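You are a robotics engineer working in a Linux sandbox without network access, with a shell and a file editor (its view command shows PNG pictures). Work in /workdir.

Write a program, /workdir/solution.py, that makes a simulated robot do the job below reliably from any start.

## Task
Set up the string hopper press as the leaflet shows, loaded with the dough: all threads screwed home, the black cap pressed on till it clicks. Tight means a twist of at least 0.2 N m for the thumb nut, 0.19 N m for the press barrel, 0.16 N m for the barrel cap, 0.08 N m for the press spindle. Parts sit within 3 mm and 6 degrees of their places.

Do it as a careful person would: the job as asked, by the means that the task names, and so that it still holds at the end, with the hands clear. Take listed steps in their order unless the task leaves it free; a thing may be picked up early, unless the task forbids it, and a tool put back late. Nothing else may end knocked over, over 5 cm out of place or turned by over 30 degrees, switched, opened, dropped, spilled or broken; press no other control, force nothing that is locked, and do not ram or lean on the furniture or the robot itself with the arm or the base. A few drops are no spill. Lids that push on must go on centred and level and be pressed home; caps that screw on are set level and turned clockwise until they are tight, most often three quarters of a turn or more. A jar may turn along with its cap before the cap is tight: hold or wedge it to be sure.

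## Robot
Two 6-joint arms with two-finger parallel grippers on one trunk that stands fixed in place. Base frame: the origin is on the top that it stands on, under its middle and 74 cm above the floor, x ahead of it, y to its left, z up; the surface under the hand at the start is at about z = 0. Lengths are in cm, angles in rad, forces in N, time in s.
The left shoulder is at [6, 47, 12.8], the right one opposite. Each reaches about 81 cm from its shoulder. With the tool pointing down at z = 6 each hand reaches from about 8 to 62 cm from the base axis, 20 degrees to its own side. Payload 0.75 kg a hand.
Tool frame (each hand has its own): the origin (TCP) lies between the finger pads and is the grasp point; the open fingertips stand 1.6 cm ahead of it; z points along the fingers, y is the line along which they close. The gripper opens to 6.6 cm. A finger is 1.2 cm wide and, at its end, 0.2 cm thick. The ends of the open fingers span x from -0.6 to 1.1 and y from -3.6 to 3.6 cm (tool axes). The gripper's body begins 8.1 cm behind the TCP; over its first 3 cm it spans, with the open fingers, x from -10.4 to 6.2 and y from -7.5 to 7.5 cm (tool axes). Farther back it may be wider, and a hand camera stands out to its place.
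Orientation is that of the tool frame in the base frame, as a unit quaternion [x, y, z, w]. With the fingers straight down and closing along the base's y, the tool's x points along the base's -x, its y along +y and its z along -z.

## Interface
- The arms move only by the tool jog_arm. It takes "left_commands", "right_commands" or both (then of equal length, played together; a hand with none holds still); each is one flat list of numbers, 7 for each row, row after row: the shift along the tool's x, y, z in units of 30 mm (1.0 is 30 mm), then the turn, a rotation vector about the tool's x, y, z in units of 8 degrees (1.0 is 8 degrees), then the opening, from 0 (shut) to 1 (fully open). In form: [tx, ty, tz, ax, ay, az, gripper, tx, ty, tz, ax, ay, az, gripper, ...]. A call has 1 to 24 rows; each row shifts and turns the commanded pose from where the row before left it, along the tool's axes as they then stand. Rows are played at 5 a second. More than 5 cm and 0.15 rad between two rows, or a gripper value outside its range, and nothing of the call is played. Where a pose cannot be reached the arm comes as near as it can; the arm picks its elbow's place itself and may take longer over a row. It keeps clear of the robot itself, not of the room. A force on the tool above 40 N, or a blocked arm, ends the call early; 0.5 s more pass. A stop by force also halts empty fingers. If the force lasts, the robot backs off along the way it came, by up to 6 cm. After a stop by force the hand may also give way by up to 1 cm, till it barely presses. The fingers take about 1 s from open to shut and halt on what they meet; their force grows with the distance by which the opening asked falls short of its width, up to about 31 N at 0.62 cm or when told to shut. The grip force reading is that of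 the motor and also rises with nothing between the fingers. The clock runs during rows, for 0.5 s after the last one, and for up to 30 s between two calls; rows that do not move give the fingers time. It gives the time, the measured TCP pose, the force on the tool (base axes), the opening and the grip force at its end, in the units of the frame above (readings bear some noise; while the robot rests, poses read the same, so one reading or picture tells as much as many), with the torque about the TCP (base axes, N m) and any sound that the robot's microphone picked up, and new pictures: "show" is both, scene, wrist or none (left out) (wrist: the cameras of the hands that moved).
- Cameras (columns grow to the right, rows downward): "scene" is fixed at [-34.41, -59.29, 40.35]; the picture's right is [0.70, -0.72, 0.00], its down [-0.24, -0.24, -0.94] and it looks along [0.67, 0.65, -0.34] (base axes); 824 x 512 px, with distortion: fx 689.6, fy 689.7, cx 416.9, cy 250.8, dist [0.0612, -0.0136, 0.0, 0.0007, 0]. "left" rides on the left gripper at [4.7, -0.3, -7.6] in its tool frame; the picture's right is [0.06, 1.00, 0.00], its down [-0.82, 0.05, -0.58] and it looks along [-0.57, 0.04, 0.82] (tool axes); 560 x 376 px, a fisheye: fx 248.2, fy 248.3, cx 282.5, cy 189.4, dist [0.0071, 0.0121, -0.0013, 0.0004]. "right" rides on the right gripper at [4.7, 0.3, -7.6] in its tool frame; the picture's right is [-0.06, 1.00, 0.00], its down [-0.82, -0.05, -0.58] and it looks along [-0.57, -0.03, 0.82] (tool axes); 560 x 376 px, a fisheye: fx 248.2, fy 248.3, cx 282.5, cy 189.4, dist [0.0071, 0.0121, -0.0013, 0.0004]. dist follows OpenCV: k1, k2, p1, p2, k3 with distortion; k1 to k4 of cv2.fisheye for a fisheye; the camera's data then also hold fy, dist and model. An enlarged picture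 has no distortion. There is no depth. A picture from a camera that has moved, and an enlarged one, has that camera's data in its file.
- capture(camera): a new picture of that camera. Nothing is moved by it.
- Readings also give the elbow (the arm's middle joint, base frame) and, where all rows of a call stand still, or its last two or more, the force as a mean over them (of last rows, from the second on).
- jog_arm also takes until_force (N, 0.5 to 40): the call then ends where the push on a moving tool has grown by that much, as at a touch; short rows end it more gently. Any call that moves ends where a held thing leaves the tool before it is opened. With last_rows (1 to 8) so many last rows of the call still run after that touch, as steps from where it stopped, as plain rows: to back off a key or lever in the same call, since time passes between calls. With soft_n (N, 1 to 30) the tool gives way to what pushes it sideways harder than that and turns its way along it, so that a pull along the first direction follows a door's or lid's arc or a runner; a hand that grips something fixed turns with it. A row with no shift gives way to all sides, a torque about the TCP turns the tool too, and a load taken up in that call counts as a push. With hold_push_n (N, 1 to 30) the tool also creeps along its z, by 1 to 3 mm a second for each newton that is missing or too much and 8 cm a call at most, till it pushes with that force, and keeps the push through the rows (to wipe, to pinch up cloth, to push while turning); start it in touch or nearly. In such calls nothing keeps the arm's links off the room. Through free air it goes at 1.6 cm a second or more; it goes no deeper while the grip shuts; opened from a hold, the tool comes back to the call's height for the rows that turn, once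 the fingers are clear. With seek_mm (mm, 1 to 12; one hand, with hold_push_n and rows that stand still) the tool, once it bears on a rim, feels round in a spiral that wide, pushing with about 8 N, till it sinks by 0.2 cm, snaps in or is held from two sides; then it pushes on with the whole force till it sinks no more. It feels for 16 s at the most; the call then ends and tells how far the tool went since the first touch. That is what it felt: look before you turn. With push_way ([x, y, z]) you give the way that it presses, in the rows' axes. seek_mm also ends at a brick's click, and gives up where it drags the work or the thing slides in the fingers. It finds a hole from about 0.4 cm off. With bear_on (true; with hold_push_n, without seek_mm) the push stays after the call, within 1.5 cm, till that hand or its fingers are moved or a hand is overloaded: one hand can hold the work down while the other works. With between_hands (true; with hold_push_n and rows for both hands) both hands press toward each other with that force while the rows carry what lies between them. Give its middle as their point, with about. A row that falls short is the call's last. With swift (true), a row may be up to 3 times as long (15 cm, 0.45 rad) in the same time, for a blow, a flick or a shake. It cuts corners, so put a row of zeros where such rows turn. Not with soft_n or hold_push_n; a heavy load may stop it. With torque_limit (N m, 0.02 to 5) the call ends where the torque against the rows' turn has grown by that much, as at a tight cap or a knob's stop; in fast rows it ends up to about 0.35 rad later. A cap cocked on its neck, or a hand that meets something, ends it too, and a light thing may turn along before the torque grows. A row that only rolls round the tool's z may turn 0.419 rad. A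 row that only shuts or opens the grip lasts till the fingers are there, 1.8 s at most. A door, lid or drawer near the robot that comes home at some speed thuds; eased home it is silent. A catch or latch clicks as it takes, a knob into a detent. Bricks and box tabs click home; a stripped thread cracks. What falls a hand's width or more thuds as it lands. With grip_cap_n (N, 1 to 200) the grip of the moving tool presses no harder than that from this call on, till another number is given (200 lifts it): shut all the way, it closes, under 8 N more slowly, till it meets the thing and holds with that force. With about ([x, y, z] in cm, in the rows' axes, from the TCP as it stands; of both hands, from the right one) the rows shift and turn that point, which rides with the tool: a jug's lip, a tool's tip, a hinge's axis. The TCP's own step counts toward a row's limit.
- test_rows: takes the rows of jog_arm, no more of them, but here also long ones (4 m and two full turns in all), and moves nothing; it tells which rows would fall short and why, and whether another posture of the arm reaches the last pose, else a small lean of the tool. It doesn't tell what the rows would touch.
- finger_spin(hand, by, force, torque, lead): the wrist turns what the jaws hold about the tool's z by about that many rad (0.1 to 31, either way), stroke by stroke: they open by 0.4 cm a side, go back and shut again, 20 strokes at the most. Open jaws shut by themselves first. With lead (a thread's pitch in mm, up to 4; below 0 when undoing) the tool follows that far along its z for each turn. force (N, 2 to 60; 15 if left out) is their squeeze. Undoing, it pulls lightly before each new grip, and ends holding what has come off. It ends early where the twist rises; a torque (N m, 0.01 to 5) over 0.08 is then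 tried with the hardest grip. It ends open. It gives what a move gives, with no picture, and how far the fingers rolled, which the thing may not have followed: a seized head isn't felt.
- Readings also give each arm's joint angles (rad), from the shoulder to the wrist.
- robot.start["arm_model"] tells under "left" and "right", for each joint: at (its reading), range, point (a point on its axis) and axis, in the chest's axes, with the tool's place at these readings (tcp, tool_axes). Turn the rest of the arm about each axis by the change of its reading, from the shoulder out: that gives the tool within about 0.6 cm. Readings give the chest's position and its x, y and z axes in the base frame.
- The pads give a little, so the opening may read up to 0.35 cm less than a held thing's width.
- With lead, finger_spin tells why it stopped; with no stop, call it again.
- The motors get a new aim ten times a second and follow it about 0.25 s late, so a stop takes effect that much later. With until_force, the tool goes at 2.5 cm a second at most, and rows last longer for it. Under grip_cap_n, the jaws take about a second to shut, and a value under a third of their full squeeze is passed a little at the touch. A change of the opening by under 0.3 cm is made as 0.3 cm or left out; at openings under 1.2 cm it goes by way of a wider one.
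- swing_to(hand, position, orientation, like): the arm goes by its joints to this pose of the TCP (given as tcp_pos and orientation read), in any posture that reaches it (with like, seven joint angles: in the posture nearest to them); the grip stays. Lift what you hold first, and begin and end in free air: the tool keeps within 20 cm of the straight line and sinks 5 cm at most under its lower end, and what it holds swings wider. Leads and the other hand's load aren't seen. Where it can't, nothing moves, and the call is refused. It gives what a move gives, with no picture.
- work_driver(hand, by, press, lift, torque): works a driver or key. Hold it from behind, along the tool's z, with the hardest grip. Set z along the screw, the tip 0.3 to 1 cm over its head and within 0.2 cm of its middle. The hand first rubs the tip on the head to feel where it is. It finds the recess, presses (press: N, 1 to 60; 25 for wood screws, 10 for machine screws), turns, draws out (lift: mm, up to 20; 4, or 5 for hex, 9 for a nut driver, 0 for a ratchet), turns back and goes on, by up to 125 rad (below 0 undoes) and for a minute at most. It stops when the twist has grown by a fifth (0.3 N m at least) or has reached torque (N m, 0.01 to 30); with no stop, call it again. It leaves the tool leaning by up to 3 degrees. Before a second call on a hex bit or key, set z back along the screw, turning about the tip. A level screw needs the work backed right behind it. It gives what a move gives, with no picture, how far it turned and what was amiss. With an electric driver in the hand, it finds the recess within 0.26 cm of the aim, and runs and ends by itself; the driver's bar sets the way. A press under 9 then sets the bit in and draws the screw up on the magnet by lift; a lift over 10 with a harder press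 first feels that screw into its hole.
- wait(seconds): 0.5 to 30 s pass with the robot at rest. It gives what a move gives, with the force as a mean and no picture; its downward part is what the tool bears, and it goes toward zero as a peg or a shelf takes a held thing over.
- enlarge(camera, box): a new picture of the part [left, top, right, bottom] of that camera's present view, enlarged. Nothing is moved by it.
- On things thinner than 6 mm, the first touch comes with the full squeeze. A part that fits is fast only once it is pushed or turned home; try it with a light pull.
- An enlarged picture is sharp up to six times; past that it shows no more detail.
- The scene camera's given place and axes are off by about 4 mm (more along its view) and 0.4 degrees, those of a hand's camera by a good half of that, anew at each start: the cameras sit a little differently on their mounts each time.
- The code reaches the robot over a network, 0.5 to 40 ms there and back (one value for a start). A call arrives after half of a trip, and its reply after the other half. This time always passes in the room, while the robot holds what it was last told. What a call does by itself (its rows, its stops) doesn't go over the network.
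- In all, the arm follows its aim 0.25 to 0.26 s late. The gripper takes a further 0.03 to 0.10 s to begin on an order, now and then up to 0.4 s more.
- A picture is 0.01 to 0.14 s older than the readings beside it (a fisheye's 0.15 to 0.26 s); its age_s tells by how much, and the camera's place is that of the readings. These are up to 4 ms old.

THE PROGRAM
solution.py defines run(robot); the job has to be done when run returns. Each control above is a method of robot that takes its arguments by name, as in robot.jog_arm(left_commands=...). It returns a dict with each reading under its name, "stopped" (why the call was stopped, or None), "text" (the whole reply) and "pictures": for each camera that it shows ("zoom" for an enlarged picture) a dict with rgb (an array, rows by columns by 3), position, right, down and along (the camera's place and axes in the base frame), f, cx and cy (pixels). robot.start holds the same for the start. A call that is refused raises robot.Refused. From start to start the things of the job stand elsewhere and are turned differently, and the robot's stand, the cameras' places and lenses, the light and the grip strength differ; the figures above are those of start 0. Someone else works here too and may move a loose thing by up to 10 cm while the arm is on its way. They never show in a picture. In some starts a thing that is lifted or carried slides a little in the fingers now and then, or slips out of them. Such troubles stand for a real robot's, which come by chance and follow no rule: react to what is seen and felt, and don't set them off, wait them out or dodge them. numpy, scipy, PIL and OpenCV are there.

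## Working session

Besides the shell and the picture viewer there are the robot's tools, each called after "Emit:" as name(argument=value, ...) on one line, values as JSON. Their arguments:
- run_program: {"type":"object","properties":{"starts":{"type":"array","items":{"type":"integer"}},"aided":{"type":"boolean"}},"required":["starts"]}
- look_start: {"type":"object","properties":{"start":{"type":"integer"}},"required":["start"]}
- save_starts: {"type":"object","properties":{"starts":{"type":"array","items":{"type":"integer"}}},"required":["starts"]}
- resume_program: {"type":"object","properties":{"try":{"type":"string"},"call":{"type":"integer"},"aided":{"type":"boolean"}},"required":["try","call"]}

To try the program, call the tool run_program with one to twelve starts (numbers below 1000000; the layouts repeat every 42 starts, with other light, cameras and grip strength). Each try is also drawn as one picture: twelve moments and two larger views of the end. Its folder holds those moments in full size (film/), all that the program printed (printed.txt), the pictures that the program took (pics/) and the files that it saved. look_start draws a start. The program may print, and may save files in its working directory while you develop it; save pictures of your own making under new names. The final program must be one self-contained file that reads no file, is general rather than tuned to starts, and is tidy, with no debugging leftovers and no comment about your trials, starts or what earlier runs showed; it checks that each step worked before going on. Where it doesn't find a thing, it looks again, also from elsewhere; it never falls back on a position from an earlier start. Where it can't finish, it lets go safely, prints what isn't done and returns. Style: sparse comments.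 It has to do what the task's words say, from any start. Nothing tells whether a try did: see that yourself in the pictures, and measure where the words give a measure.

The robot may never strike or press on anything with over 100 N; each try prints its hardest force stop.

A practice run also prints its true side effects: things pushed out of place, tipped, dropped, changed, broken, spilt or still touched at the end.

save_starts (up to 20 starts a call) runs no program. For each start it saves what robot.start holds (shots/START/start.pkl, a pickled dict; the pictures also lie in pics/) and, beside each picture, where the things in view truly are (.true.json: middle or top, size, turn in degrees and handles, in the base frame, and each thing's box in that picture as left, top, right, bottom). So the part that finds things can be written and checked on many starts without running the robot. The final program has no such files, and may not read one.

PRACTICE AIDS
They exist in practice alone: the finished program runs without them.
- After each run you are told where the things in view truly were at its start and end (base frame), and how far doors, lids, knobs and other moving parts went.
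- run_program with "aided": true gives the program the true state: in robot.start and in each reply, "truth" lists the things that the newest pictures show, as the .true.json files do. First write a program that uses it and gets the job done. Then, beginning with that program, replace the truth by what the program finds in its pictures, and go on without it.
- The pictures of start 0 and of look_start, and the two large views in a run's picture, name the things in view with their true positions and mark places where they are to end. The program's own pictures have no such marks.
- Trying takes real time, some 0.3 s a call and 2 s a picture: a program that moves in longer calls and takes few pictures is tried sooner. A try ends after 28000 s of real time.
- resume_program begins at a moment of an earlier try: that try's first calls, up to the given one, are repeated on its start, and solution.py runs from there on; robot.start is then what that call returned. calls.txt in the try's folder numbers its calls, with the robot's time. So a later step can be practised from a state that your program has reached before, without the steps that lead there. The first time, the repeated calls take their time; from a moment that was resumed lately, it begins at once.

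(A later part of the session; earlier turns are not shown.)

```bash
cd /workdir && cat src/d_*.py src/e_*.py
```

```text
# ---------------------------------------------------------------- pictures

class View:
    """One picture; `pose` is the camera's frame in the base frame."""

    def __init__(self, picture):
        self.rgb = picture["rgb"]
        self.pose = frame(orthonormal(np.array([picture[k] for k in ("right", "down", "along")]).T),
                          picture["position"])
        self.f = np.array([picture["f"], picture.get("fy", picture["f"])])
        self.centre = np.array([picture["cx"], picture["cy"]])
        self.fisheye = np.array(picture["dist"][:4]) if picture.get("model") == "fisheye" else None
        self.size = np.array(self.rgb.shape[1::-1])
        self.free = np.ones(self.rgb.shape[:2], np.uint8)
        self.tensors = {}

    def reduced(self, factor):
        if factor not in self.tensors:
            small = self.tensors[factor] = copy.copy(self)
            small.size, small.f, small.centre = self.size // factor, self.f / factor, (self.centre + 0.5) / factor - 0.5
            small.rgb, small.free = (cv2.resize(m[:small.size[1] * factor, :small.size[0] * factor], small.size,
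                                                interpolation=cv2.INTER_AREA) for m in (self.rgb, self.free))
            small.tensors = {}
        return self.tensors[factor]

    def bulge(self, angle):
        return 1 + np.polyval(np.r_[self.fisheye[::-1], 0], angle ** 2)

    def pixels(self, points):
        """Points in the camera's axes to pixels."""
        if self.fisheye is None:
            return points[..., :2] / np.maximum(points[..., 2:], 1e-3) * self.f + self.centre
        r = norm(points[..., :2], axis=-1, keepdims=True) + 1e-9
        angle = np.arctan2(r, points[..., 2:])
        return points[..., :2] / r * angle * self.bulge(angle) * self.f + self.centre

    def rays(self, pixels):
        flat = (np.asarray(pixels, float) - self.centre) / self.f
        if self.fisheye is None:
            return unit(np.concatenate([flat, np.ones_like(flat[..., :1])], -1))
        angle = r = norm(flat, axis=-1, keepdims=True) + 1e-9
        for _ in range(6):
            angle = r / self.bulge(angle)
        return np.concatenate([flat / r * np.sin(angle), np.cos(angle)], -1)

    def project(self, points):
        return self.pixels(carry(inverse(self.pose), points))

    def ground(self, pixels, z):
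        rays, eye = self.rays_out(pixels), self.pose[:3, 3]
        return eye + rays * ((z - eye[2]) / np.minimum(rays[..., 2], -1e-3))[..., None]

    def shows(self, pixels, border=3):
        inside = ((pixels > border) & (pixels < self.size - 1 - border)).all(-1)
        u = np.clip(pixels, 0, self.size - 1).astype(int)
        return inside & (self.free[u[..., 1], u[..., 0]] > 0)

    def rays_out(self, pixels):
        return self.rays(pixels) @ self.pose[:3, :3].T

    def light(self, blur):
        """The logarithms of red, green and blue."""
        if ("light", blur) not in self.tensors:
            self.tensors["light", blur] = cv2.split(cv2.GaussianBlur(np.log(self.rgb.astype(np.float32) + 14), (0, 0), blur))
        return self.tensors["light", blur]

    def sample(self, picture, points):
        """A picture's values at a grid of points, and where they are seen."""
        pixels = self.project(points).astype(np.float32)
        return cv2.remap(picture, pixels, None, cv2.INTER_LINEAR), self.shows(pixels)

    def tensor(self, blur=1.0):
        """Colour structure tensor (xx, xy, yy) in units of the picture's usual grain."""
        if blur not in self.tensors:
            r, g, b = self.light(blur)
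            light = cv2.merge([(r + g + b) / 3, (r - b) * 0.8, (r + b) * 0.6 - g * 1.2])
            gx, gy = (cv2.Sobel(light, cv2.CV_32F, *d, scale=blur / 8) for d in ((1, 0), (0, 1)))
            J = cv2.merge([cv2.transform(m, np.ones((1, 3))) for m in (gx * gx, gx * gy, gy * gy)])
            usual = np.median((J[::4, ::4, 0] + J[::4, ::4, 2])[self.rgb[::4, ::4].max(2) > 40], overwrite_input=True)
            self.tensors[blur] = J / np.float32(np.clip(np.nan_to_num(usual) * 9, 0.012 ** 2, 0.03 ** 2))
        return self.tensors[blur]

    def tint(self, colour, blur):
        if (colour, blur) not in self.tensors:
            r, g, b = self.light(blur)
            self.tensors[colour, blur] = {
                "brass": lambda: g - b + 1.5 * np.maximum(g - 5.2, 0), "steel": lambda: b - r, "red": lambda: r - g,
                "white": lambda: b, "black": lambda: -r}[colour]()
        return self.tensors[colour, blur]

    def responses(self, blur, spread):
        """Edge strength across each of eight directions, thickened by `spread` pixels."""
        if (blur, spread) not in self.tensors:
            J, maps = self.tensor(blur), []
            for a in np.arange(8) * np.pi / 8:
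                c, s = np.cos(2 * a), np.sin(2 * a)
                lead = np.maximum(cv2.transform(J, np.array([[1.25 * c - 0.25, 2.5 * s, -1.25 * c - 0.25]])), 0)
                m = cv2.dilate(lead / (lead + 1), np.ones((spread, spread), np.uint8))
                m = cv2.GaussianBlur(m, (0, 0), spread / 3)
                maps.append(np.where(self.free > 0, m - 0.6 * cv2.blur(m, (8 * spread, 8 * spread)), 0))
            self.tensors[blur, spread] = np.array(maps, np.float32)
        return self.tensors[blur, spread]


def outline(view, shape, pose, spacing, others=None):
    """Visible edges of a shape: points, pixels, outward normals, and the colour inside its contour."""
    local = inverse(pose) @ view.pose
    eye = local[:3, 3]
    p, t, colour, tag = shape.edges(eye, spacing * norm(eye - shape.middle) / view.f[0])
    back = inverse(local)
    pixels = view.pixels(carry(back, p))
    along = view.pixels(carry(back, p + 0.01 * t)) - pixels
    points = carry(pose, p)
    keep = view.shows(pixels)
    if others is not None and keep.any():
        behind = others.first_hit(view.pose[:3, 3], points - view.pose[:3, 3])
        keep &= behind > 0.995
        colour = np.where(np.isinf(behind), colour, 0)
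    return points[keep], pixels[keep], unit(along[keep, ::-1] * [-1, 1]), colour[keep], tag[keep]


def peaks(view, pixels, normals, colour, reach, blur):
    """Edge peaks along each normal: their offsets in pixels and their strengths from 0 to 1."""
    steps = np.arange(-reach, reach + 0.1, 0.5 * blur)
    at = (pixels[:, None] + steps[:, None] * normals[:, None]).astype(np.float32)
    J = cv2.remap(view.tensor(blur), at, None, cv2.INTER_LINEAR)
    nx, ny = normals[:, :1], normals[:, 1:]
    across = J[..., 0] * nx * nx + 2 * J[..., 1] * nx * ny + J[..., 2] * ny * ny
    lead = np.maximum(across - 5 * (J[..., 0] + J[..., 2] - across), 0)[:, 1:-1]
    e = np.sqrt(np.maximum(across, 0))
    a, b, c = e[:, :-2], e[:, 1:-1], e[:, 2:]
    top = (b > a) & (b >= c) & view.shows(at[:, 1:-1], 1)
    offsets = steps[1:-1] + 0.25 * blur * np.where(top, (a - c) / np.minimum(a - 2 * b + c, -1e-9), 0)
    strength = np.where(top, lead / (lead + 1), 0)
    for k in set(colour) - {0}:
        tint = cv2.remap(view.tint(COLOURS[k], blur), at[colour == k], None, cv2.INTER_LINEAR)
        strength[colour == k] *= np.clip(0.3 + 12 * (tint[:, :-2] - tint[:, 2:]), 0.05, 1)
    best = np.argsort(-strength * np.exp(-0.5 * (offsets / reach) ** 2), 1)[:, :5]
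    return np.take_along_axis(offsets, best, 1), np.take_along_axis(strength, best, 1)


def sensitivity(view, points, normals, about):
    """How far each edge point moves along its normal for a shift and a turn about a point."""
    local = carry(inverse(view.pose), points)
    here = view.pixels(local)
    push = np.stack([((view.pixels(local + 1e-3 * axis) - here) * normals).sum(1) for axis in (X, Y, Z)], 1)
    push = push @ view.pose[:3, :3].T * 1e3
    return np.c_[push, cross(points - about, push)]


class Fit:
    def __init__(self, pose, score=0.0, count=0, information=None):
        self.pose, self.score, self.count = pose, score, count
        self.information = np.zeros((6, 6)) if information is None else information

    def merit(self):
        return (self.score - 0.1) * np.sqrt(self.count)


def belief(pose, place, angle, axes=None):
    """Information matrix for a frame known to within `place` cm and `angle` rad along its own axes."""
    R = pose[:3, :3] if axes is None else axes
    information = np.zeros((6, 6))
    information[:3, :3] = R @ np.diag(np.ones(3) / np.square(place)) @ R.T
    information[3:, 3:] = R @ np.diag(np.ones(3) / np.square(angle)) @ R.T
    return information


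def refine(views, shape, pose, prior, slack=6.0, others=None, anchor=None, spacing=5.0, finest=0.9):
    """Pulls a shape's edges onto those of the pictures, from `slack` pixels off."""
    anchor = pose if anchor is None else anchor
    sigma, result = max(slack, finest), Fit(pose)
    for last in range(2):
        while True:
            blur = 2.0 if sigma > 4.5 else 1.0
            found = []
            for view in views:
                points, pixels, normals, colour, _ = outline(view, shape, pose, spacing, others)
                if len(points):
                    found.append((sensitivity(view, points, normals, pose[:3, 3]),
                                  *peaks(view, pixels, normals, colour, 2.5 * sigma + 2, blur)))
            if sum(len(f[0]) for f in found) < 12:
                return Fit(pose)
            J, offsets, strength = [np.concatenate(column) for column in zip(*found)]
            step, off = np.zeros(6), difference(pose, anchor)
            trust = min(0.25, 60 / len(J)) / sigma ** 2
            for _ in range(6):
                miss = offsets - (J @ step)[:, None]
                like = strength * np.exp(-0.5 * (miss / sigma) ** 2)
                share = like / (like.sum(1, keepdims=True) + 0.25)
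                information = (J.T * share.sum(1)) @ J * trust
                step += np.linalg.solve(information + prior, J.T @ (share * miss).sum(1) * trust - prior @ (off + step))
            pose = stepped(pose, step)
            result = Fit(pose, float(like.max(1).mean()), len(J), information)
            if sigma <= finest:
                break
            sigma = max(finest, sigma * 0.6)
    return result


def search(view, shape, poses, reach, others=None, stride=3, keep=3, spacing=7.0):
    """Slides each guess over the picture by up to `reach` pixels and returns the best ones."""
    maps = view.responses(1.0 if stride < 4 else 2.0, stride + 1 - stride % 2 + 2)
    pad = int(reach) + stride
    padded = np.pad(maps, ((0, 0), (pad, pad), (pad, pad)))
    width, area = padded.shape[2], padded[0].size
    steps = np.arange(-(int(reach) // stride), int(reach) // stride + 1) * stride
    du, dv = (g.ravel() for g in np.meshgrid(steps, steps))
    found = []
    for pose in poses:
        _, pixels, normals, colour, _ = outline(view, shape, pose, spacing, others)
        count = len(pixels)
        if count < 12:
            continue
        if count > 240:
            some = np.linspace(0, count - 1, 240).astype(int)
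            pixels, normals = pixels[some], normals[some]
        way = np.round(np.arctan2(normals[:, 1], normals[:, 0]) / (np.pi / 8)).astype(int) % 8
        u, v = np.round(pixels + pad).astype(int).T
        score = padded.take((way * area + v * width + u)[:, None] + dv * width + du).mean(0)
        score -= 0.04 * (du ** 2 + dv ** 2) / max(reach, 1) ** 2
        k, middle = score.argmax(), pixels.mean(0)
        slide = view.pose @ frame(swing(view.rays(middle), view.rays(middle + [du[k], dv[k]]))) @ inverse(view.pose)
        found.append((Fit(slide @ pose, float(score[k]), count), pose))
    return sorted(found, key=lambda f: -f[0].score * f[0].count ** 0.3)[:keep]


def match(views, shape, guesses, place, angle, others=None, axes=None, keep=3):
    """The best fit of a shape that lies about `place` cm and `angle` rad from one of the guesses."""
    view, best = views[-1], Fit(guesses[0])
    scale = view.f[0] / norm(carry(guesses[0], shape.middle) - view.pose[:3, 3])
    reach = min(2.5 * np.max(place) * scale + 3, 150)
    stride = 2 if reach < 20 else 3 if reach < 45 else 5
    for start, guess in search(view, shape, guesses, reach, others, stride, keep):
        fit = refine(views, shape, start.pose, belief(guess, place, angle, axes), stride + 2.5, others, guess)
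        best = max(best, fit, key=Fit.merit)
    return best


# ---------------------------------------------------------------- arms

class Trouble(Exception):
    """A step went wrong and may be tried again."""


UPPER_ARM, FOREARM, HAND, CROOK, WIDEST = 30.585, 29.97, 19.97, 0.1958, 6.6
LOWEST = np.array([-3.0, -1.75, 0.36, -2.2, 0.2, -3.0])
HIGHEST = np.array([3.0, 1.17, 3.0, 2.2, 2.16, 3.0])
LEVERS = np.array([45.0, 45, 35, 20, 20, 8])


def about(angle, i, j):
    R = np.zeros(np.shape(angle) + (3, 3))
    R[..., i, i] = R[..., j, j] = np.cos(angle)
    R[..., j, i], R[..., i, j], R[..., 3 - i - j, 3 - i - j] = np.sin(angle), -np.sin(angle), 1
    return R


def about_y(angle):
    return about(angle, 2, 0)


def about_z(angle):
    return about(angle, 0, 1)


class Arm:
    """One arm. Joints are as the motors read them; poses are where the tool truly is."""

    def __init__(self, robot, hand, arms):
        self.robot, self.hand, self.arms = robot, hand, arms
        self.side = 1 if hand == "left" else -1
        self.signs = np.array([-self.side, 1, 1, -self.side, 1, -self.side])
        self.shoulder = np.add(robot.start["arm_model"][hand]["point"][1], robot.start["chest position"])
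        self.faults = np.zeros(FAULTS.shape)
        self.read(robot.start)
        self.lens = View(robot.start["pictures"][hand])
        self.bracket = inverse(self.bare(self.q)[0]) @ self.lens.pose
        self.aim, self.drift, self.synced = self.q.copy(), np.zeros(6), False
        self.opening = self.gap / WIDEST
        self.load, self.clicked, self.slipped = None, False, False

    @property
    def mount(self):
        return frame(turn(self.faults[13:]), self.faults[10:13]) @ self.bracket

    def read(self, reply):
        key = self.hand + "_"
        if key + "joint angles" not in reply:
            return
        q = np.delete(reply[key + "joint angles"], 2) * self.signs
        J = self.jacobian(q)[:3]
        miss = reply[key + "tcp_pos"] - self.bare(q)[0][:3, 3]
        self.q = q + J.T @ np.linalg.solve(J @ J.T + 1500 * np.eye(3), miss)
        self.gap, self.squeeze = reply[key + "finger_gap"], reply[key + "finger_force"]
        self.force = np.array(reply.get(key + "mean force", reply[key + "ft_force"]))
        self.twist = -np.dot(reply[key + "torque"], self.bare(q)[0][:3, 2])

    def bare(self, q):
        """Tool frames, elbows and wrists for ideal joints."""
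        q = np.asarray(q, float)
        swivel = about_z(q[..., 0])
        elbow = self.shoulder + UPPER_ARM * (swivel @ about_y(q[..., 1] + CROOK))[..., 2]
        R = swivel @ about_y(q[..., 1] + q[..., 2])
        wrist = elbow + FOREARM * R[..., 2]
        R = R @ about_z(q[..., 3]) @ about_y(q[..., 4]) @ about_z(q[..., 5])
< truncated lines 309-321 >
...3] @ M[0, :3, :3].T)[:, [2, 0, 1], [1, 2, 0]]
        return np.c_[M[1:, :3, 3] - M[0, :3, 3], w].T * 1e5

    def solve(self, M):
        """Joints for true tool poses, and whether they lie within the arm's range."""
        M = np.asarray(M)
        w = M[..., :3, 3] - HAND * M[..., :3, 2] - self.shoulder
        swivel = np.arctan2(w[..., 1], w[..., 0])
        bend = np.arccos(np.clip(((w ** 2).sum(-1) - UPPER_ARM ** 2 - FOREARM ** 2) / (2 * UPPER_ARM * FOREARM), -1, 1))
        upper = (np.arctan2(norm(w[..., :2], axis=-1), w[..., 2])
                 - np.arctan2(FOREARM * np.sin(bend), UPPER_ARM + FOREARM * np.cos(bend)))
        R = np.swapaxes(about_z(swivel) @ about_y(upper + bend), -1, -2) @ M[..., :3, :3]
        ideal = np.stack([swivel, upper - CROOK, bend + CROOK, np.arctan2(R[..., 1, 2], R[..., 0, 2]),
                          np.arccos(np.clip(R[..., 2, 2], -1, 1)), np.arctan2(R[..., 2, 1], -R[..., 2, 0])], -1)
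        q = ideal
        for _ in range(3):
            q = q + ideal - self.true_joints(q)
        return q, ((q > LOWEST) & (q < HIGHEST)).all(-1) & (bend > 0.05)

    def call(self, name, **arguments):
        try:
            reply = getattr(self.robot, name)(**arguments)
        except self.robot.Refused as refusal:
            raise Trouble(f"{name} was refused: {refusal}") from None
        for arm in self.arms:
            arm.read(reply)
        self.clicked |= any(line.startswith("heard") and ("snap" in line or "click" in line)
                            for line in reply["text"].split("\n"))
        self.slipped |= "left the tool" in (reply["stopped"] or "")
        return reply

    def lose_aim(self):
        self.aim, self.drift, self.synced = self.q.copy(), np.zeros(6), False

    def sync(self):
        """In free air: names the present pose as the commanded one, so that it is known again."""
        if not self.synced:
            aim = self.q + self.play(self.q).mean(0)
            M = self.bare(aim)[0]
            self.call("swing_to", hand=self.hand, position=M[:3, 3].tolist(),
                      orientation=Rotation.from_matrix(M[:3, :3]).as_quat().tolist(),
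                      like=np.insert(aim * self.signs, 2, 0).tolist())
            self.aim, self.drift, self.synced = aim, np.zeros(6), True

    def play(self, q):
        """By how much the aim has to lead each joint before it slides down and before it slides up."""
        reach = UPPER_ARM * np.sin(q[1] + CROOK) + FOREARM * np.sin(q[1] + q[2])
        return 1e-3 * np.array([[-3, -8 - 0.72 * reach, -14, -3.5, -5, -4], [3, 0, 0, 3.5, 5, 4]])

    def send(self, aims, **options):
        """Plays joint aims as rows, one each fifth of a second."""
        reply = None
        while len(aims):
            rows, here, last = [], self.bare(self.aim)[0], self.aim
            while len(aims) and len(rows) < 24:
                for share in 0.7 ** np.arange(12):
                    aim = last + share * (aims[0] - last)
                    step = inverse(here) @ self.bare(aim)[0]
                    if norm(step[:3, 3]) < 4.8 and norm(turn_vector(step)) < 0.147:
                        break
                aims = aims[1:] if share == 1 else aims
                rows.append([*(step[:3, 3] / 3), *(turn_vector(step) / (8 * DEG)), self.opening])
                here, last = here @ step, aim
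            reply = self.call("jog_arm", **{self.hand + "_commands": np.ravel(rows).tolist()}, **options)
            self.aim = last
            if reply["stopped"] or "as far as the arm can" in reply["text"]:
                self.lose_aim()
                raise Trouble(f"the {self.hand} arm was stopped: {reply['stopped'] or 'out of reach'}")
        return reply

    def follow(self, path, speed=3.0, **options):
        """Moves through joint waypoints at up to `speed` cm a row, leading each joint by its friction."""
        points = [self.q]
        for q in path:
            points += list(np.linspace(points[-1], q, 2 + int(abs(q - points[-1]).max() / 0.03))[1:])
        points = np.array(points)
        M = self.bare(points)[0]
        turns = Rotation.from_matrix(np.swapaxes(M[1:, :3, :3], 1, 2) @ M[:-1, :3, :3]).magnitude()
        cost = np.r_[0, np.cumsum(np.maximum(norm(np.diff(M[:, :3, 3], axis=0), axis=1) / speed, turns / 0.135) + 1e-9)]
        count = int(cost[-1] + 1)
        pace = np.r_[0.3, 0.7, np.ones(count - 2), 0.7, 0.3] if count > 2 else np.ones(count)
        marks = np.cumsum(pace) / pace.sum() * cost[-1]
        aims, lead, before = [], self.aim - self.q, self.q
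        for q in np.stack([np.interp(marks, cost, joint) for joint in points.T], 1):
            low, high = self.play(q) + self.drift
            lead = np.where(q - before > 3e-4, high, np.where(q - before < -3e-4, low, np.clip(lead, low, high)))
            aims.append(q + lead)
            before = q
        return self.send(aims + aims[-1:], **options)

    def line(self, goal, speed=1.5, **options):
        start = self.tool()
        step = difference(goal, start)
        shares = np.linspace(0, 1, 2 + int(norm(step[:3]) / 1.5 + norm(step[3:]) / 0.15))[1:]
        path, reached = self.solve([stepped(start, share * step) for share in shares])
        if not reached[-1] or abs(np.diff(np.r_[[self.q], path], axis=0)).max() > 1.0:
            raise Trouble("a straight move leaves the arm's range")
        return self.follow(path, speed, **options)

    def roll(self, angle, rate=0.4, **options):
        """Turns the last joint alone; tells whether a rising twist ended the turn."""
        count = int(abs(angle) / rate) + 1
        rows = [[0, 0, 0, 0, 0, angle / count / (8 * DEG), self.opening]] * count
        for first in range(0, count, 24):
            reply = self.call("jog_arm", **{self.hand + "_commands": np.ravel(rows[first:first + 24]).tolist()}, **options)
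            if reply["stopped"]:
                self.lose_aim()
                return True
        self.aim = self.aim + angle * np.eye(6)[5]
        return False

    def rest(self, rows=1):
        """Takes the strain off the joints, so that they stop creeping."""
        return self.send([self.q + self.play(self.q).mean(0) + self.drift] * rows)

    def settle(self, goal, point=(0, 0, 0), across=0.05, along=0.1, angle=0.01, tries=10, way=Z):
        """Nudges a few joints at a time until a point of the tool is at its goal."""
        stalls, edge = np.zeros(6), np.zeros(6)
        subsets = np.indices((2,) * 6).reshape(6, -1).T[1:]
        W = np.diag([1 / across] * 3 + [1 / angle] * 3)
        W[:3, :3] += np.outer(way, way) * (1 / along - 1 / across)
        for attempt in range(tries + 1):
            here = self.tool()
            miss = W @ difference(goal @ frame(p=point), here @ frame(p=point))
            if norm(miss) < 1.25 or attempt == tries:
                return norm(miss) < 2.5
            J = self.jacobian(self.q)
            J[:3] += cross(J[3:].T, here[:3, :3] @ point).T
            A = (W @ J) * subsets[:, None, :]
            At = np.swapaxes(A, 1, 2)
            steps = np.linalg.solve(At @ A + 300 * np.eye(6), (At @ miss)[..., None])
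            scatter = (A ** 2).sum((1, 2)) * 0.0007 ** 2
            want = steps[np.argmin((((A @ steps)[..., 0] - miss) ** 2).sum(1) + scatter), :, 0]
            low, high = self.play(self.q) + self.drift
            middle, width, ways, before = (low + high) / 2, (high - low) / 2, np.sign(want), self.q
            lead = np.where(ways == edge, self.aim - before + ways * stalls * 0.12 * width,
                            middle + ways * width * np.where(abs(want) > 0.006, 0.9, 0.65))
            lead = np.clip(np.where(ways == 0, middle, lead), middle - 4 * width, middle + 4 * width)
            self.send([before + want + lead] * 2)
            slid = (self.q - before) * ways > 0.001
            self.drift += np.where(slid, 0.2 * (self.aim - self.q - middle - ways * width), 0)
            stalls, edge = np.where(slid | (ways != edge), 0, stalls) + (~slid), ways

    def grip(self, gap, force=None, rows=1):
        self.opening = float(np.clip(gap / WIDEST, 0, 1))
        return self.send([self.aim] * rows, **({} if force is None else {"grip_cap_n": force}))

    def picture(self, points=None, margin=8, smallest=70):
        """A fisheye picture, or an enlarged one of the box round some points."""
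        if points is None:
            view = View(self.call("capture", camera=self.hand)["pictures"][self.hand])
        else:
            self.lens.pose = self.tool() @ self.mount
            pixels = np.clip(self.lens.project(points), 0, self.lens.size)
            half = np.clip(np.ptp(pixels, axis=0).max() / 2 + margin, smallest / 2, 150)
            middle = np.clip((pixels.min(0) + pixels.max(0)) / 2, half, self.lens.size - half)
            box = np.r_[middle - half, middle + half].round().astype(int).tolist()
            view = View(self.call("enlarge", camera=self.hand, box=box)["pictures"]["zoom"])
        return self.masked(view, self.q, self.gap)

    def masked(self, view, q, gap):
        """Gives a view its true pose and marks what the fingers and the rim of the lens hide."""
        view.pose, view.q, view.gap, view.arm = self.tool(q) @ self.mount, q, gap, self
        hidden = np.zeros_like(view.free)
        for side in (-1, 1):
            for corners in FINGER_COVER:
                line = np.concatenate(np.linspace(corners, np.roll(corners, -1, 0), 8, axis=1))
                pixels = view.pixels(carry(inverse(self.mount), (line + (0, gap / 2, 0)) * (1, side, 1)))
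                cv2.fillPoly(hidden, [np.clip(pixels, -2e4, 2e4).round().astype(np.int32)], 1)
        if view.fisheye is not None:
            rows, columns = np.indices(hidden.shape)
            hidden[np.hypot(columns - view.centre[0], rows - view.centre[1]) > 1.09 * view.f[0]] = 1
        view.free = 1 - cv2.dilate(hidden, np.ones((5, 5), np.uint8))
        return view

    def sight_fingers(self):
        """Finds the camera's true place on the hand from the outlines of the open fingers."""
        self.grip(WIDEST, rows=2)
        lines, views = finger_lines(self.gap), [self.picture()]
        for side in (-1, 1):
            corners = np.array([(1, 0, 1.6), (2, 1.0, -2.5), (-0.6, -0.7, -1)]) + (0, self.gap / 2, 0)
            views.append(self.picture(carry(self.tool(), corners * (1, side, 1)), 14))
        for view in views:
            view.pose, view.free = self.mount, np.ones_like(view.free)
        wide = views[0]
        points, _, normals, _, _ = outline(wide, lines, np.eye(4), 5.0)
        shifts = np.mgrid[-0.9:0.91:0.06, -0.9:0.91:0.06, -1.4:1.41:0.2].reshape(3, -1).T
        pixels = wide.pixels(carry(inverse(self.mount), points) + shifts[:, None])
        light = cv2.GaussianBlur(np.log(wide.rgb[..., 0] + np.float32(14)), (0, 0), 1.0)
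        inside, outside = (cv2.remap(light, (pixels + k * normals).astype(np.float32), None, cv2.INTER_LINEAR)
                           for k in (-2, 2))
        guess = frame(p=self.mount[:3, :3] @ shifts[np.clip(outside - inside, -0.2, 0.5).mean(1).argmax()])
        fit = refine(views[1:], lines, guess, belief(guess, 0.5, 0.003), 7.0, spacing=8.0)
        if fit.score > 0.5:
            self.bracket = inverse(fit.pose) @ self.mount
        return fit.score > 0.5


FINGER_COVER = [np.array(corners) for corners in (
    [(0.82, 0, 1.5), (0.82, 0.2, 1.5), (2.0, 2.7, -4.2), (2.7, 3.3, -5.2), (-0.2, 5.5, -9.5), (-3.4, 2, -9),
     (-2.9, 0.62, -5.4), (-0.18, 0, 1.5)],
    [(0.82, 0, 1.5), (2.7, 0.5, -4.6), (3.3, 0.7, -5.4), (3.3, 3.0, -5.4), (1.8, 4.5, -9), (0.8, 0.5, -9), (-2.9, 0.62, -5.4)])]


def finger_lines(gap):
    edges = (([(0.82, 0.188, 1.5), (1.98, 2.638, -4.2)], (1, 1, 0.3)), ([(-0.18, 0, 1.5), (-2.55, 0.664, -5)], -Y),
             ([(0.82, 0, 1.5), (-0.18, 0, 1.5)], Z - Y))
    return Shape(*[Wire(np.add(ends, (0, gap / 2, 0)) * (1, side, 1), np.multiply(out, (1, side, 1)))
                   for ends, out in edges for side in (-1, 1)], colour="black")


# likely sizes of six joint offsets, the sag of four joints, and the camera's shift and turn on the hand
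FAULTS = np.array([0.02, 0.02, 0.02, 0.05, 0.03, 0.05, 0.015, 0.012, 0.015, 0.008, 0.025, 0.02, 0.05, 0.004, 0.004, 0.002])


def fault_terms(q):
    """How each fault of the arm shows in each joint."""
    upper, fore = q[..., 1] + CROOK, q[..., 1] + q[..., 2]
    sf, cf, s3, c3, s4, c4 = (f(a) for a in (fore, q[..., 3], q[..., 4]) for f in (np.sin, np.cos))
    hand = cf * c3 * s4 + sf * c4
    terms = np.zeros(q.shape[:-1] + (6, len(FAULTS)))
    terms[..., :6] = np.eye(6)
    terms[..., 1, 6], terms[..., 2, 7] = np.sin(upper) + 0.7 * sf + 0.2 * hand - 1, sf + 0.3 * hand - 1
    terms[..., 3, 8], terms[..., 4, 9] = -sf * s3 * s4, sf * c3 * c4 + cf * s4
    return terms


class Sightings:
    """Views of the base, from which the faults of both arms are worked out."""

    def __init__(self, arms):
        self.arms, self.seen, self.places = arms, [], []

    def add(self, view, fit, anew=False):
        if anew or not self.places:
            self.places.append(np.r_[fit.pose[:2, 3], np.arctan2(fit.pose[1, 0], fit.pose[0, 0])])
        spread = np.linalg.inv(fit.information + 1e-3 * np.eye(6)) + np.diag([0.06 ** 2] * 3 + [0.003 ** 2] * 3)
        self.seen.append((self.arms.index(view.arm), len(self.places) - 1, view.q, inverse(view.pose) @ fit.pose,
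                          np.linalg.cholesky(np.linalg.inv(spread)).T))

    def solve(self):
        """Returns where the base stands."""
        size = len(FAULTS)
        x = np.concatenate([arm.faults for arm in self.arms] + self.places)
        prior = np.r_[1 / FAULTS, 1 / FAULTS, np.full(len(x) - 2 * size, 1e-3)] ** 2
        for _ in range(4):
            H, g = np.diag(prior), -prior * x * (np.arange(len(x)) < 2 * size)
            for k, epoch, q, relative, weight in self.seen:
                arm, own, place = self.arms[k], slice(k * size, (k + 1) * size), 2 * size + 3 * epoch
                joints = arm.true_joints(q, x[own])
                tool = arm.bare(joints)[0]
                seen = tool @ frame(turn(x[own][13:]), x[own][10:13]) @ arm.bracket @ relative
                miss = weight @ difference(shift(*x[place:place + 2]) @ spin(x[place + 2]), seen)
                slope, J = np.zeros((6, len(x))), arm.jacobian(joints) @ fault_terms(q)
                J[:3, 10:13] = J[3:, 13:] = tool[:3, :3]
                J[:3] += cross(J[3:].T, seen[:3, 3] - tool[:3, 3]).T
                slope[:, own], slope[[0, 1, 5], place + np.arange(3)] = J, -1
                slope, trust = weight @ slope, 1 / (1 + miss @ miss / 30)
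                H, g = H + trust * slope.T @ slope, g + trust * slope.T @ miss
            x = x + np.linalg.solve(H, g)
        for k, arm in enumerate(self.arms):
            arm.faults = x[k * size:(k + 1) * size]
        self.places = list(x[2 * size:].reshape(-1, 3))
        return shift(*x[-3:-1]) @ spin(x[-1])
```

```bash
cd /workdir && sed -n 64,86p src/e_arm.py; cat src/f_*.py src/g_sight.py
```

```text
        q = np.asarray(q, float)
        swivel = about_z(q[..., 0])
        elbow = self.shoulder + UPPER_ARM * (swivel @ about_y(q[..., 1] + CROOK))[..., 2]
        R = swivel @ about_y(q[..., 1] + q[..., 2])
        wrist = elbow + FOREARM * R[..., 2]
        R = R @ about_z(q[..., 3]) @ about_y(q[..., 4]) @ about_z(q[..., 5])
        M = np.zeros(q.shape[:-1] + (4, 4))
        M[..., :3, :3], M[..., :3, 3], M[..., 3, 3] = R, wrist + HAND * R[..., 2], 1
        return M, elbow, wrist

    def true_joints(self, q, faults=None):
        return q + fault_terms(np.asarray(q, float)) @ (self.faults if faults is None else faults)

    def tool(self, q=None):
        return self.bare(self.true_joints(self.q if q is None else q))[0]

    def jacobian(self, q):
        M = self.bare(q + 1e-5 * np.eye(7, 6, -1))[0]
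        w = (M[1:, :3, :3] @ M[0, :3, :3].T)[:, [2, 0, 1], [1, 2, 0]]
        return np.c_[M[1:, :3, 3] - M[0, :3, 3], w].T * 1e5

    def solve(self, M):
        """Joints for true tool poses, and whether they lie within the arm's range."""


# ---------------------------------------------------------------- keeping clear

def finger_balls():
    balls, back = [], 0.12
    while back < 9:
        r = min(0.12 + 0.19 * back, 1.25)
        low, high = max(min(-0.6, -0.36 * back), -2.9) + 0.8 * r, min(1.0 + 0.32 * back, 3.4) - 0.8 * r
        for x in np.linspace(low, high, 2 + int((high - low) / max(0.35, 1.3 * r))):
            balls.append((x, r + min(0.1 * back, 0.7), 1.6 - back, r))
        back += max(0.3, 1.1 * r)
    return np.array(balls)


FINGER = finger_balls()
HAND_BALLS = np.array([(x, y, -10.0, 2.0) for x in (-1.2, 1.2) for y in (-6, -3, 0, 3, 6)]
                      + [(5.2, 0, -8.0, 1.4), (-5.0, 0, -13.5, 2.2), (0, 0, -13.5, 3.0), (0, 0, -17, 3.2), (0, 0, -20.5, 3.6)]
                      + [(x, y, z, 2.0) for x, z in ((-9.6, -11.8), (-7.6, -13)) for y in (-1, 1)])


def hand_balls(gap):
    fingers = FINGER + (0, gap / 2, 0, 0)
    return np.r_[fingers, fingers * (1, -1, 1, 1), HAND_BALLS]


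def surface_balls(shape, spacing=0.8):
    """Points spread over a shape, as balls of no size."""
    points = np.concatenate([shape.edges(shape.middle + 40 * unit(way), spacing)[0]
                             for way in ((1, 0.1, 0.5), (-1, 0.1, -0.5), (0.1, 1, -0.5), (0.1, -1, 0.5))])
    points = points[np.unique(np.round(points / spacing * 1.5), axis=0, return_index=True)[1]]
    return np.c_[points, np.zeros(len(points))]


BOARDS = [Block((20.5, y, 0), (50.5, y + 27, 0.9)) for y in (20.4, -34.6)]
BATTENS = [Block((42.7, y - 0.4, 0.9), (49.3, y + 0.4, 1.9)) for y in (32.5, 42.5)]
STAND = Block((43.1, -32.45, 0.9), (47.2, -28.35, 3.15))
FURNITURE = Shape(*BOARDS, *BATTENS, STAND, Block((-60, 67.9, 0), (90, 90, 99)), Block((72, -90, 0), (90, 90, 99)),
                  (Block((0, -22.3, 0), (12, 22.3, 29)), shift(53.8, 6.4) @ spin(35 * DEG, Y)))
POLE = Shape(Lathe([(0, 0), (5.6, 0), (5.6, 5), (4.2, 5), (4.2, 11), (0, 11)]),
             (Lathe([(0, 0), (2.6, 0), (2.6, 70), (0, 70)]), shift(z=9) @ spin(-15 * DEG, Y)))
ARM_FOOT = Shape(Lathe([(0, 0), (7.3, 0), (7.3, 8.3), (6.2, 9), (6.2, 15), (0, 17)]), Block((-20, -5, 0), (0, 5, 6)),
                 *[(Block((-10.3, -4.3, 0), (10.3, 4.3, 1.05)), spin(k * np.pi / 4)) for k in range(4)])


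class Thing:
    """A part: loose at `pose`, in a hand at `in_hand`, or on the base at `seat`."""

    def __init__(self, name, kind, pose=None):
        self.name, self.kind, self.pose, self.shape = name, kind, pose, SHAPES[kind]
        self.in_hand = self.seat = None
        self.last, self.searches, self.turns, self.tight = np.array([30.0, 0, 0]), 0, 0.0, False

    def proof(self):
        """The score that a fit must reach; less once a search has borne the place out."""
        return max(0.4 - 0.08 * self.searches, 0.22)

    def lose(self, place=None):
        self.last = place if place is not None else self.last if self.pose is None else self.middle()
        self.pose = self.seat = None

    def solid(self):
        return self.shape.placed(self.pose)

    def middle(self):
        return carry(self.pose, self.shape.middle)


class Room:
    """All that the arms must keep clear of."""

    def __init__(self, arms):
        self.arms, self.things, self.anchor, self.base = arms, {}, shift(-5, -10), None
        self.unseen = [Block((0, -60, 0), (58, 60, 10))]
        self.trunk = POLE + Shape(*[piece for arm in arms
                                    for piece in ARM_FOOT.placed(frame(p=arm.shoulder * (1, 1, 0))).pieces])

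    def set_base(self, pose):
        self.base = pose
        for thing in self.things.values():
            if thing.seat is not None:
                thing.pose = pose @ thing.seat

    def assembly(self, skip=()):
        """The parts that sit on the base, and their shape together with the base's own fittings."""
        seated = [thing for thing in self.things.values() if thing.seat is not None and thing not in skip]
        return seated, Shape(*BASE.pieces, *[piece for thing in seated for piece in thing.shape.placed(thing.seat).pieces])

    def loose(self, skip=()):
        pieces = [piece for thing in self.things.values() if thing not in skip and thing.pose is not None
                  for piece in thing.solid().pieces]
        if self.base is not None and "base" not in skip:
            pieces += (BASE + PLATE_SOLID).placed(self.base).pieces
        return pieces

    def solids(self, skip=()):
        return Shape(*self.trunk.pieces, *FURNITURE.placed(self.anchor).pieces, *self.loose(skip), *self.unseen)

    def link_balls(self, arm, q):
        _, elbow, wrist = arm.bare(arm.true_joints(q))
        balls = [(arm.shoulder + s * (elbow - arm.shoulder), 5.0) for s in (0.5, 0.67, 0.84, 1)]
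        balls += [(elbow + s * (wrist - elbow), 3.8) for s in (0.17, 0.34, 0.5, 0.67, 0.84)]
        return np.stack([np.c_[centre, np.full(len(q), r)] for centre, r in balls], 1)

    def clearance(self, arm, q, balls, solids, most=2.5, links=True):
        """How far the hand (and the arm) stays from everything, for each set of joints."""
        q = np.atleast_2d(q)
        M = arm.tool(q)
        placed = np.einsum("nij,bj->nbi", M[:, :3, :3], balls[:, :3]) + M[:, None, :3, 3]
        placed = np.concatenate([placed, np.broadcast_to(balls[:, 3:], placed.shape[:2] + (1,))], 2)
        if links:
            placed = np.concatenate([placed, self.link_balls(arm, q)], 1)
        flat = placed.reshape(-1, 4)
        room = np.minimum(solids.distance(flat[:, :3], flat[:, 3] + most), flat[:, 2]) - flat[:, 3]
        room = room.reshape(len(q), -1).min(1)
        if links:
            upper = unit(arm.bare(q)[1] - arm.shoulder)[:, None]
            own = placed[:, np.flatnonzero(balls[:, 3] > 1.2)]
            room = np.minimum(room, (norm(cross(own[..., :3] - arm.shoulder, upper), axis=2) - own[..., 3] - 4.0
                                     + 99 * (((own[..., :3] - arm.shoulder) * upper).sum(2) < 0)).min(1))
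        for other in self.arms:
            if other is not arm and links:
                M = other.tool()
                theirs = np.r_[self.link_balls(other, other.q[None])[0],
                               [(*carry(M, (x, 0, z)), r) for x, z, r in ((0, -3, 6), (-2, -11, 10), (0, -19, 4))]]
                big = placed[:, placed[0, :, 3] > 1.2][:, :, None]
                room = np.minimum(room, (norm(big[..., :3] - theirs[:, :3], axis=3) - big[..., 3] - theirs[:, 3]).min((1, 2)))
        return room

    def body(self, arm, gap=None):
        balls = hand_balls(arm.gap if gap is None else gap)
        if arm.load:
            own = surface_balls(arm.load.shape)
            balls = np.r_[balls, np.c_[carry(arm.load.in_hand, own[:, :3]), own[:, 3]]]
        return balls

    def route(self, arm, goal, margin):
        """Joint waypoints to a goal that keep a margin from everything."""
        balls, solids = self.body(arm), self.solids()
        ends = np.array([arm.q, goal])
        tight = np.minimum(self.clearance(arm, ends, balls, solids), margin) - 0.15

        def span(a, b):
            return norm((a - b) * LEVERS, axis=-1)

        def free(a, b):
            q = np.linspace(a, b, 2 + int(span(a, b) / 1.5))
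            need = np.minimum(margin, np.minimum(*[t + 0.055 * margin ** 2 * span(q, end) for t, end in zip(tight, ends)]))
            return all((self.clearance(arm, q[k::3], balls, solids) >= need[k::3]).all() for k in range(min(3, len(q))))

        def raised(q):
            M = arm.tool(q)
            lifts = [moved(M, height * way) for height in (3, 6, 10, 15, 21) for way in (Z, -M[:3, 2])]
            solved, reached = arm.solve(lifts)
            bent = [q - np.array([0, a, b, 0, c, 0]) for a, b, c in
                    ((0.12, 0, 0), (0.3, 0, 0), (0.5, 0, 0), (0.3, -0.3, 0), (0.5, -0.4, 0), (0, 0.3, -0.3), (0, 0.6, -0.6))]
            return [q] + [w for w in [*solved[reached], *bent] if (w > LOWEST).all() and (w < HIGHEST).all()]

        if free(arm.q, goal):
            return [goal]
        outs, ins, known = raised(arm.q), raised(goal), {}
        middle = np.array([0, 0.05, 1.35, 0, 1.74, 0]) + (arm.q + goal) / 2 * (1, 0, 0, 0, 0, 1)
        ways = [[a, b] for a in outs for b in ins] + [[a, middle, b] for a in outs for b in ins]
        for way in sorted(ways, key=lambda w: sum(map(span, [arm.q] + w, w + [goal]))):
            legs = list(zip([arm.q] + way, way + [goal]))
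            for a, b in [legs[0], legs[-1]] + legs[1:-1]:
                key = a.tobytes() + b.tobytes()
                if key not in known:
                    known[key] = free(a, b)
                if not known[key]:
                    break
            else:
                return way + [goal]
        return None

    def travel(self, arm, goal, speed=3.0):
        arm.sync()
        path = goal is not None and (self.route(arm, goal, 1.5) or self.route(arm, goal, 0.7))
        if not path:
            raise Trouble("no free way for the arm")
        arm.follow(path, speed)

    def withdraw(self, arm):
        """Backs straight out of a tight place: up with a load, else along the fingers."""
        way = Z if arm.load else -arm.tool()[:3, 2]
        poses = np.array([moved(arm.tool(), way * distance) for distance in range(11)])
        q, reached = arm.solve(poses)
        space = np.where(reached, np.minimum(self.clearance(arm, q, self.body(arm), self.solids()), 1.5), -9)
        if space.argmax() > 0:
            arm.line(poses[space.argmax()], 0.7)

    def make_way(self, worker):
        """Parks the other arms, high over their own sides."""
        for arm in self.arms:
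            q = arm.solve(frame(downward(np.pi), (40, arm.side * 40, 27)))[0]
            if arm is not worker and abs(arm.q - q).max() > 0.1:
                self.travel(arm, q)


def strain(q):
    """A cost that grows toward the limits of the joints and for a stretched or folded arm."""
    room = np.minimum(q - LOWEST, HIGHEST - q)
    return (np.maximum(1 - room / (0.2, 0.2, 0.55, 0.5, 0.25, 0.25), 0) ** 2).sum(-1) * 3 + 0.3 * q[..., 3] ** 2


def downward(roll, lean=0.0, toward=0.0):
    """Tool axes: the camera on the side `roll`, the fingers leaning out toward `toward`."""
    return turn(cross(heading(toward), Z) * lean) @ np.array([heading(roll), cross(-Z, heading(roll)), -Z]).T


def vantage(room, arm, target, at=(1.0, 0, 9.0), leans=(0, 20, 40), liking=None, margin=2.0):
    """Joints that bring a point to the place `at` of the tool frame."""
    out = np.arctan2(*(target - arm.shoulder)[1::-1])
    axes = np.array([downward(roll, lean * DEG, toward) for roll in np.arange(16) * np.pi / 8 for lean in leans
                     for toward in (out + np.arange(8) * np.pi / 4 if lean else [0])])
    M = np.array([frame(R, target - R @ at) for R in axes])
    q, reached = arm.solve(M)
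    cost = strain(q) + 2 * np.arccos(np.clip(-axes[:, 2, 2], -1, 1)) + norm((q - arm.q) * LEVERS, axis=1) / 60
    cost = cost + (liking(M) if liking else 0)
    order = [k for k in np.argsort(cost) if reached[k]]
    balls, solids = room.body(arm), room.solids()
    for first in range(0, len(order), 16):
        some = q[order[first:first + 16]]
        clear = room.clearance(arm, some, balls, solids, margin + 0.1) >= margin
        if clear.any():
            return some[clear.argmax()]
    return None


# ---------------------------------------------------------------- looking at things

def around(point, radius):
    return point + radius * np.r_[np.eye(3), -np.eye(3)]


def tilt(pose):
    return angle_between(pose[:3, 2], Z)


def righted(pose, about=(0, 0, 0)):
    """The same pose with its axis straight up."""
    R = swing(pose[:3, 2], Z) @ pose[:3, :3]
    return frame(R, carry(pose, about) - R @ about)


def turned(pose, vector, about):
    pivot = frame(p=carry(pose, about))
    return pivot @ frame(turn(vector)) @ inverse(pivot) @ pose


def unspun(pose, like):
    """The turn about its own axis that makes a pose most like another."""
    R = pose[:3, :3].T @ like[:3, :3]
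    return spin(np.arctan2(R[1, 0] - R[0, 1], R[0, 0] + R[1, 1]))


def spins(kind, pose):
    """The pose in all turns about its axis that look different."""
    period = 2 * np.pi / FOLDS.get(kind, 1)
    return [pose @ spin(wrap(a, period)) for a in (np.arange(0, period, 0.2) if kind in FOLDS and kind != "bridge" else [0])]


class Eyes:
    def __init__(self, room):
        self.room, self.sightings, self.base_lost = room, Sightings(room.arms), False

    def cover(self, skip=()):
        """Whatever may hide something else from view."""
        pieces = self.room.loose(skip)
        for arm in self.room.arms:
            if arm.load and arm.load not in skip:
                pieces += arm.load.shape.placed(arm.tool() @ arm.load.in_hand).pieces
        return Shape(*pieces) if pieces else None

    def close_up(self, arm, shape, pose, margin=1.2):
        return arm.picture(around(carry(pose, shape.middle), max(4.0, 0.9 * shape.radius + margin)))

    def station(self, arm, place=0.5, skip=()):
        """Finds the base, with all that sits on it, in a new wide picture."""
        room, view = self.room, arm.picture()
        seated, shape = room.assembly(skip)
        level = righted(room.base)
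        level[2, 3] = 0
        fit = match([view], shape, [level], (place, place, 0.3), (0.01, 0.01, 0.02 + 0.03 * place), self.cover(["base"] + seated))
        note("station", arm, fit, room.base)
        self.base_lost = fit.score < 0.35 or fit.count < 40
        if self.base_lost:
            raise Trouble("the base is not where it was")
        room.set_base(fit.pose)

    def loose_thing(self, arm, thing):
        """Measures a thing from where the hand is."""
        view, others = self.close_up(arm, thing.shape, thing.pose), self.cover([thing])
        fit = match([view], thing.shape, [thing.pose], 0.6, (0.05, 0.05, 0.1), others)
        if tilt(fit.pose) < 4 * DEG:
            level = righted(fit.pose, thing.shape.middle)
            fit = refine([view], thing.shape, level, belief(level, 0.6, (0.005, 0.005, 0.1)), 3.0, others)
        note(thing.name, arm, fit, thing.pose, view, thing.shape)
        if fit.score < thing.proof():
            raise Trouble(f"the {thing.name} is not where it was")
        thing.pose = fit.pose

    def closely(self, view, shape, point, others, twist=0.006):
        """Fits a shape given in the base's axes near one of its points; the fit's pose is that of the base."""
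        pivot = frame(p=point)
        shape, guess = shape.placed(inverse(pivot)), self.room.base @ pivot
        fit = match([view], shape, [guess], (0.15, 0.15, 0.08), (0.003, 0.003, twist), others)
        note("mate", view.arm, fit, guess, view, shape, others)
        fit.pose = fit.pose @ inverse(pivot)
        return fit

    def mate(self, arm, thing, mouth, radius):
        """Measures closely what a part is to go onto; returns where the base would be by that."""
        view = arm.picture(around(carry(self.room.base, mouth), radius))
        fit = self.closely(view, thing.shape.placed(thing.seat) if thing else BASE, mouth, self.cover([thing or "base"]),
                           0.1 if thing and thing.kind == "spindle" else 0.006)
        if fit.score < 0.25:
            raise Trouble("the place for the part is not seen")
        return fit.pose

    def seat_of(self, arm, thing):
        """Measures how a part sits on the base, against all else in the same close-up; None if it is not there."""
        room = self.room
        self.station(arm, skip=[thing])
        view, (seated, rest) = self.close_up(arm, thing.shape, thing.pose, 1.8), room.assembly([thing])
        fit = self.closely(view, rest, carry(thing.seat, thing.shape.middle), self.cover(["base"] + seated))
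        if fit.score > 0.3 and fit.count > 60:
            room.set_base(fit.pose)
        others = self.cover([thing])
        fit = match([view], thing.shape, spins(thing.kind, thing.pose), 0.3, (0.04, 0.04, 0.12), others)
        note("seat " + thing.name, arm, fit, thing.pose, view, thing.shape, others)
        return inverse(room.base) @ fit.pose if fit.score > 0.25 else None

    def in_fingers(self, arm):
        """Fits of the load as it was held, and as it may have slid or swung since; their poses are in the tool's axes."""
        thing, tool = arm.load, arm.tool()
        shape, pivot = thing.shape, frame(p=carry(inverse(thing.in_hand), (0.3, 0, 1.0)))
        if thing.kind == "dough":
            way = unit(thing.in_hand[1, :3] * (1, 1, 0))
            shape = Shape(Squashed(shape.pieces[0][0], way, min(arm.gap / 3.3, 1)), colour="white")
        shape, guess = shape.placed(inverse(pivot)), tool @ thing.in_hand @ pivot
        view = self.close_up(arm, shape, guess)
        swung = [turned(guess, tool[:3, 1] * a * DEG, (0, 0, 0)) for a in (0, 8, -8, 17, -17, 28, -28, 40, -40, 55, -55)]
        fits = [match([view], shape, [guess], (0.15, 0.06, 0.12), (0.02, 0.04, 0.08), axes=tool[:3, :3]),
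                match([view], shape, swung, (0.4, 0.12, 0.4), (0.05, 0.12, 0.12), axes=tool[:3, :3])]
        for fit in fits:
            note("held " + thing.name, arm, fit, guess, view, shape)
            fit.pose = inverse(tool) @ fit.pose @ inverse(pivot)
        return fits

    def held_thing(self, arm):
        """Measures how the load sits between the fingers."""
        steady, swung = self.in_fingers(arm)
        fit = swung if swung.score > steady.score + 0.06 else steady
        if fit.score < 0.25:
            raise Trouble(f"the {arm.load.name} is not seen in the hand")
        arm.load.in_hand = fit.pose

    def check_hold(self, arm):
        fit = max(self.in_fingers(arm), key=lambda fit: fit.score)
        slip = difference(fit.pose, arm.load.in_hand)
        if fit.score > 0.3 and (norm(slip[:2]) > 0.25 or abs(slip[2]) > 0.45 or norm(slip[3:5]) > 5 * DEG):
            raise Trouble(f"the {arm.load.name} has slid in the fingers")

    def outlook(self, arm, pose, points):
        """A free pose near this one from which the camera sees most of these points."""
        room = self.room
        lens = arm.masked(arm.lens, arm.q, arm.gap)
        held = arm.load.shape.placed(inverse(arm.mount) @ arm.load.in_hand) if arm.load else None
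        flat = unit(cross(pose[:3, 1], Z))
        flat, across = flat * np.sign(flat @ pose[:3, 0]), cross(Z, flat)
        shifts = np.array([up * Z - back * flat + side * across for up in (0, 2, 4) for back in (0, 2, 3.5, 5, 6.5)
                           for side in (0, -3, 3, -6, 6)])
        poses = np.array([moved(pose, by) for by in shifts])
        q, reached = arm.solve(poses)
        worth = []
        for M in poses:
            local = carry(inverse(M @ arm.mount), points)
            seen = lens.shows(lens.pixels(local), 8)
            worth.append((seen & (held.first_hit(np.zeros(3), local) > 1) if held else seen).mean())
        order = [k for k in np.argsort(0.04 * norm(shifts, axis=1) + 0.03 * strain(q) - worth) if reached[k]]
        balls, solids = room.body(arm), room.solids()
        for k in order:
            if room.clearance(arm, q[k], balls, solids)[0] > 0.7:
                return q[k]
        raise Trouble("no free place to look from")
```

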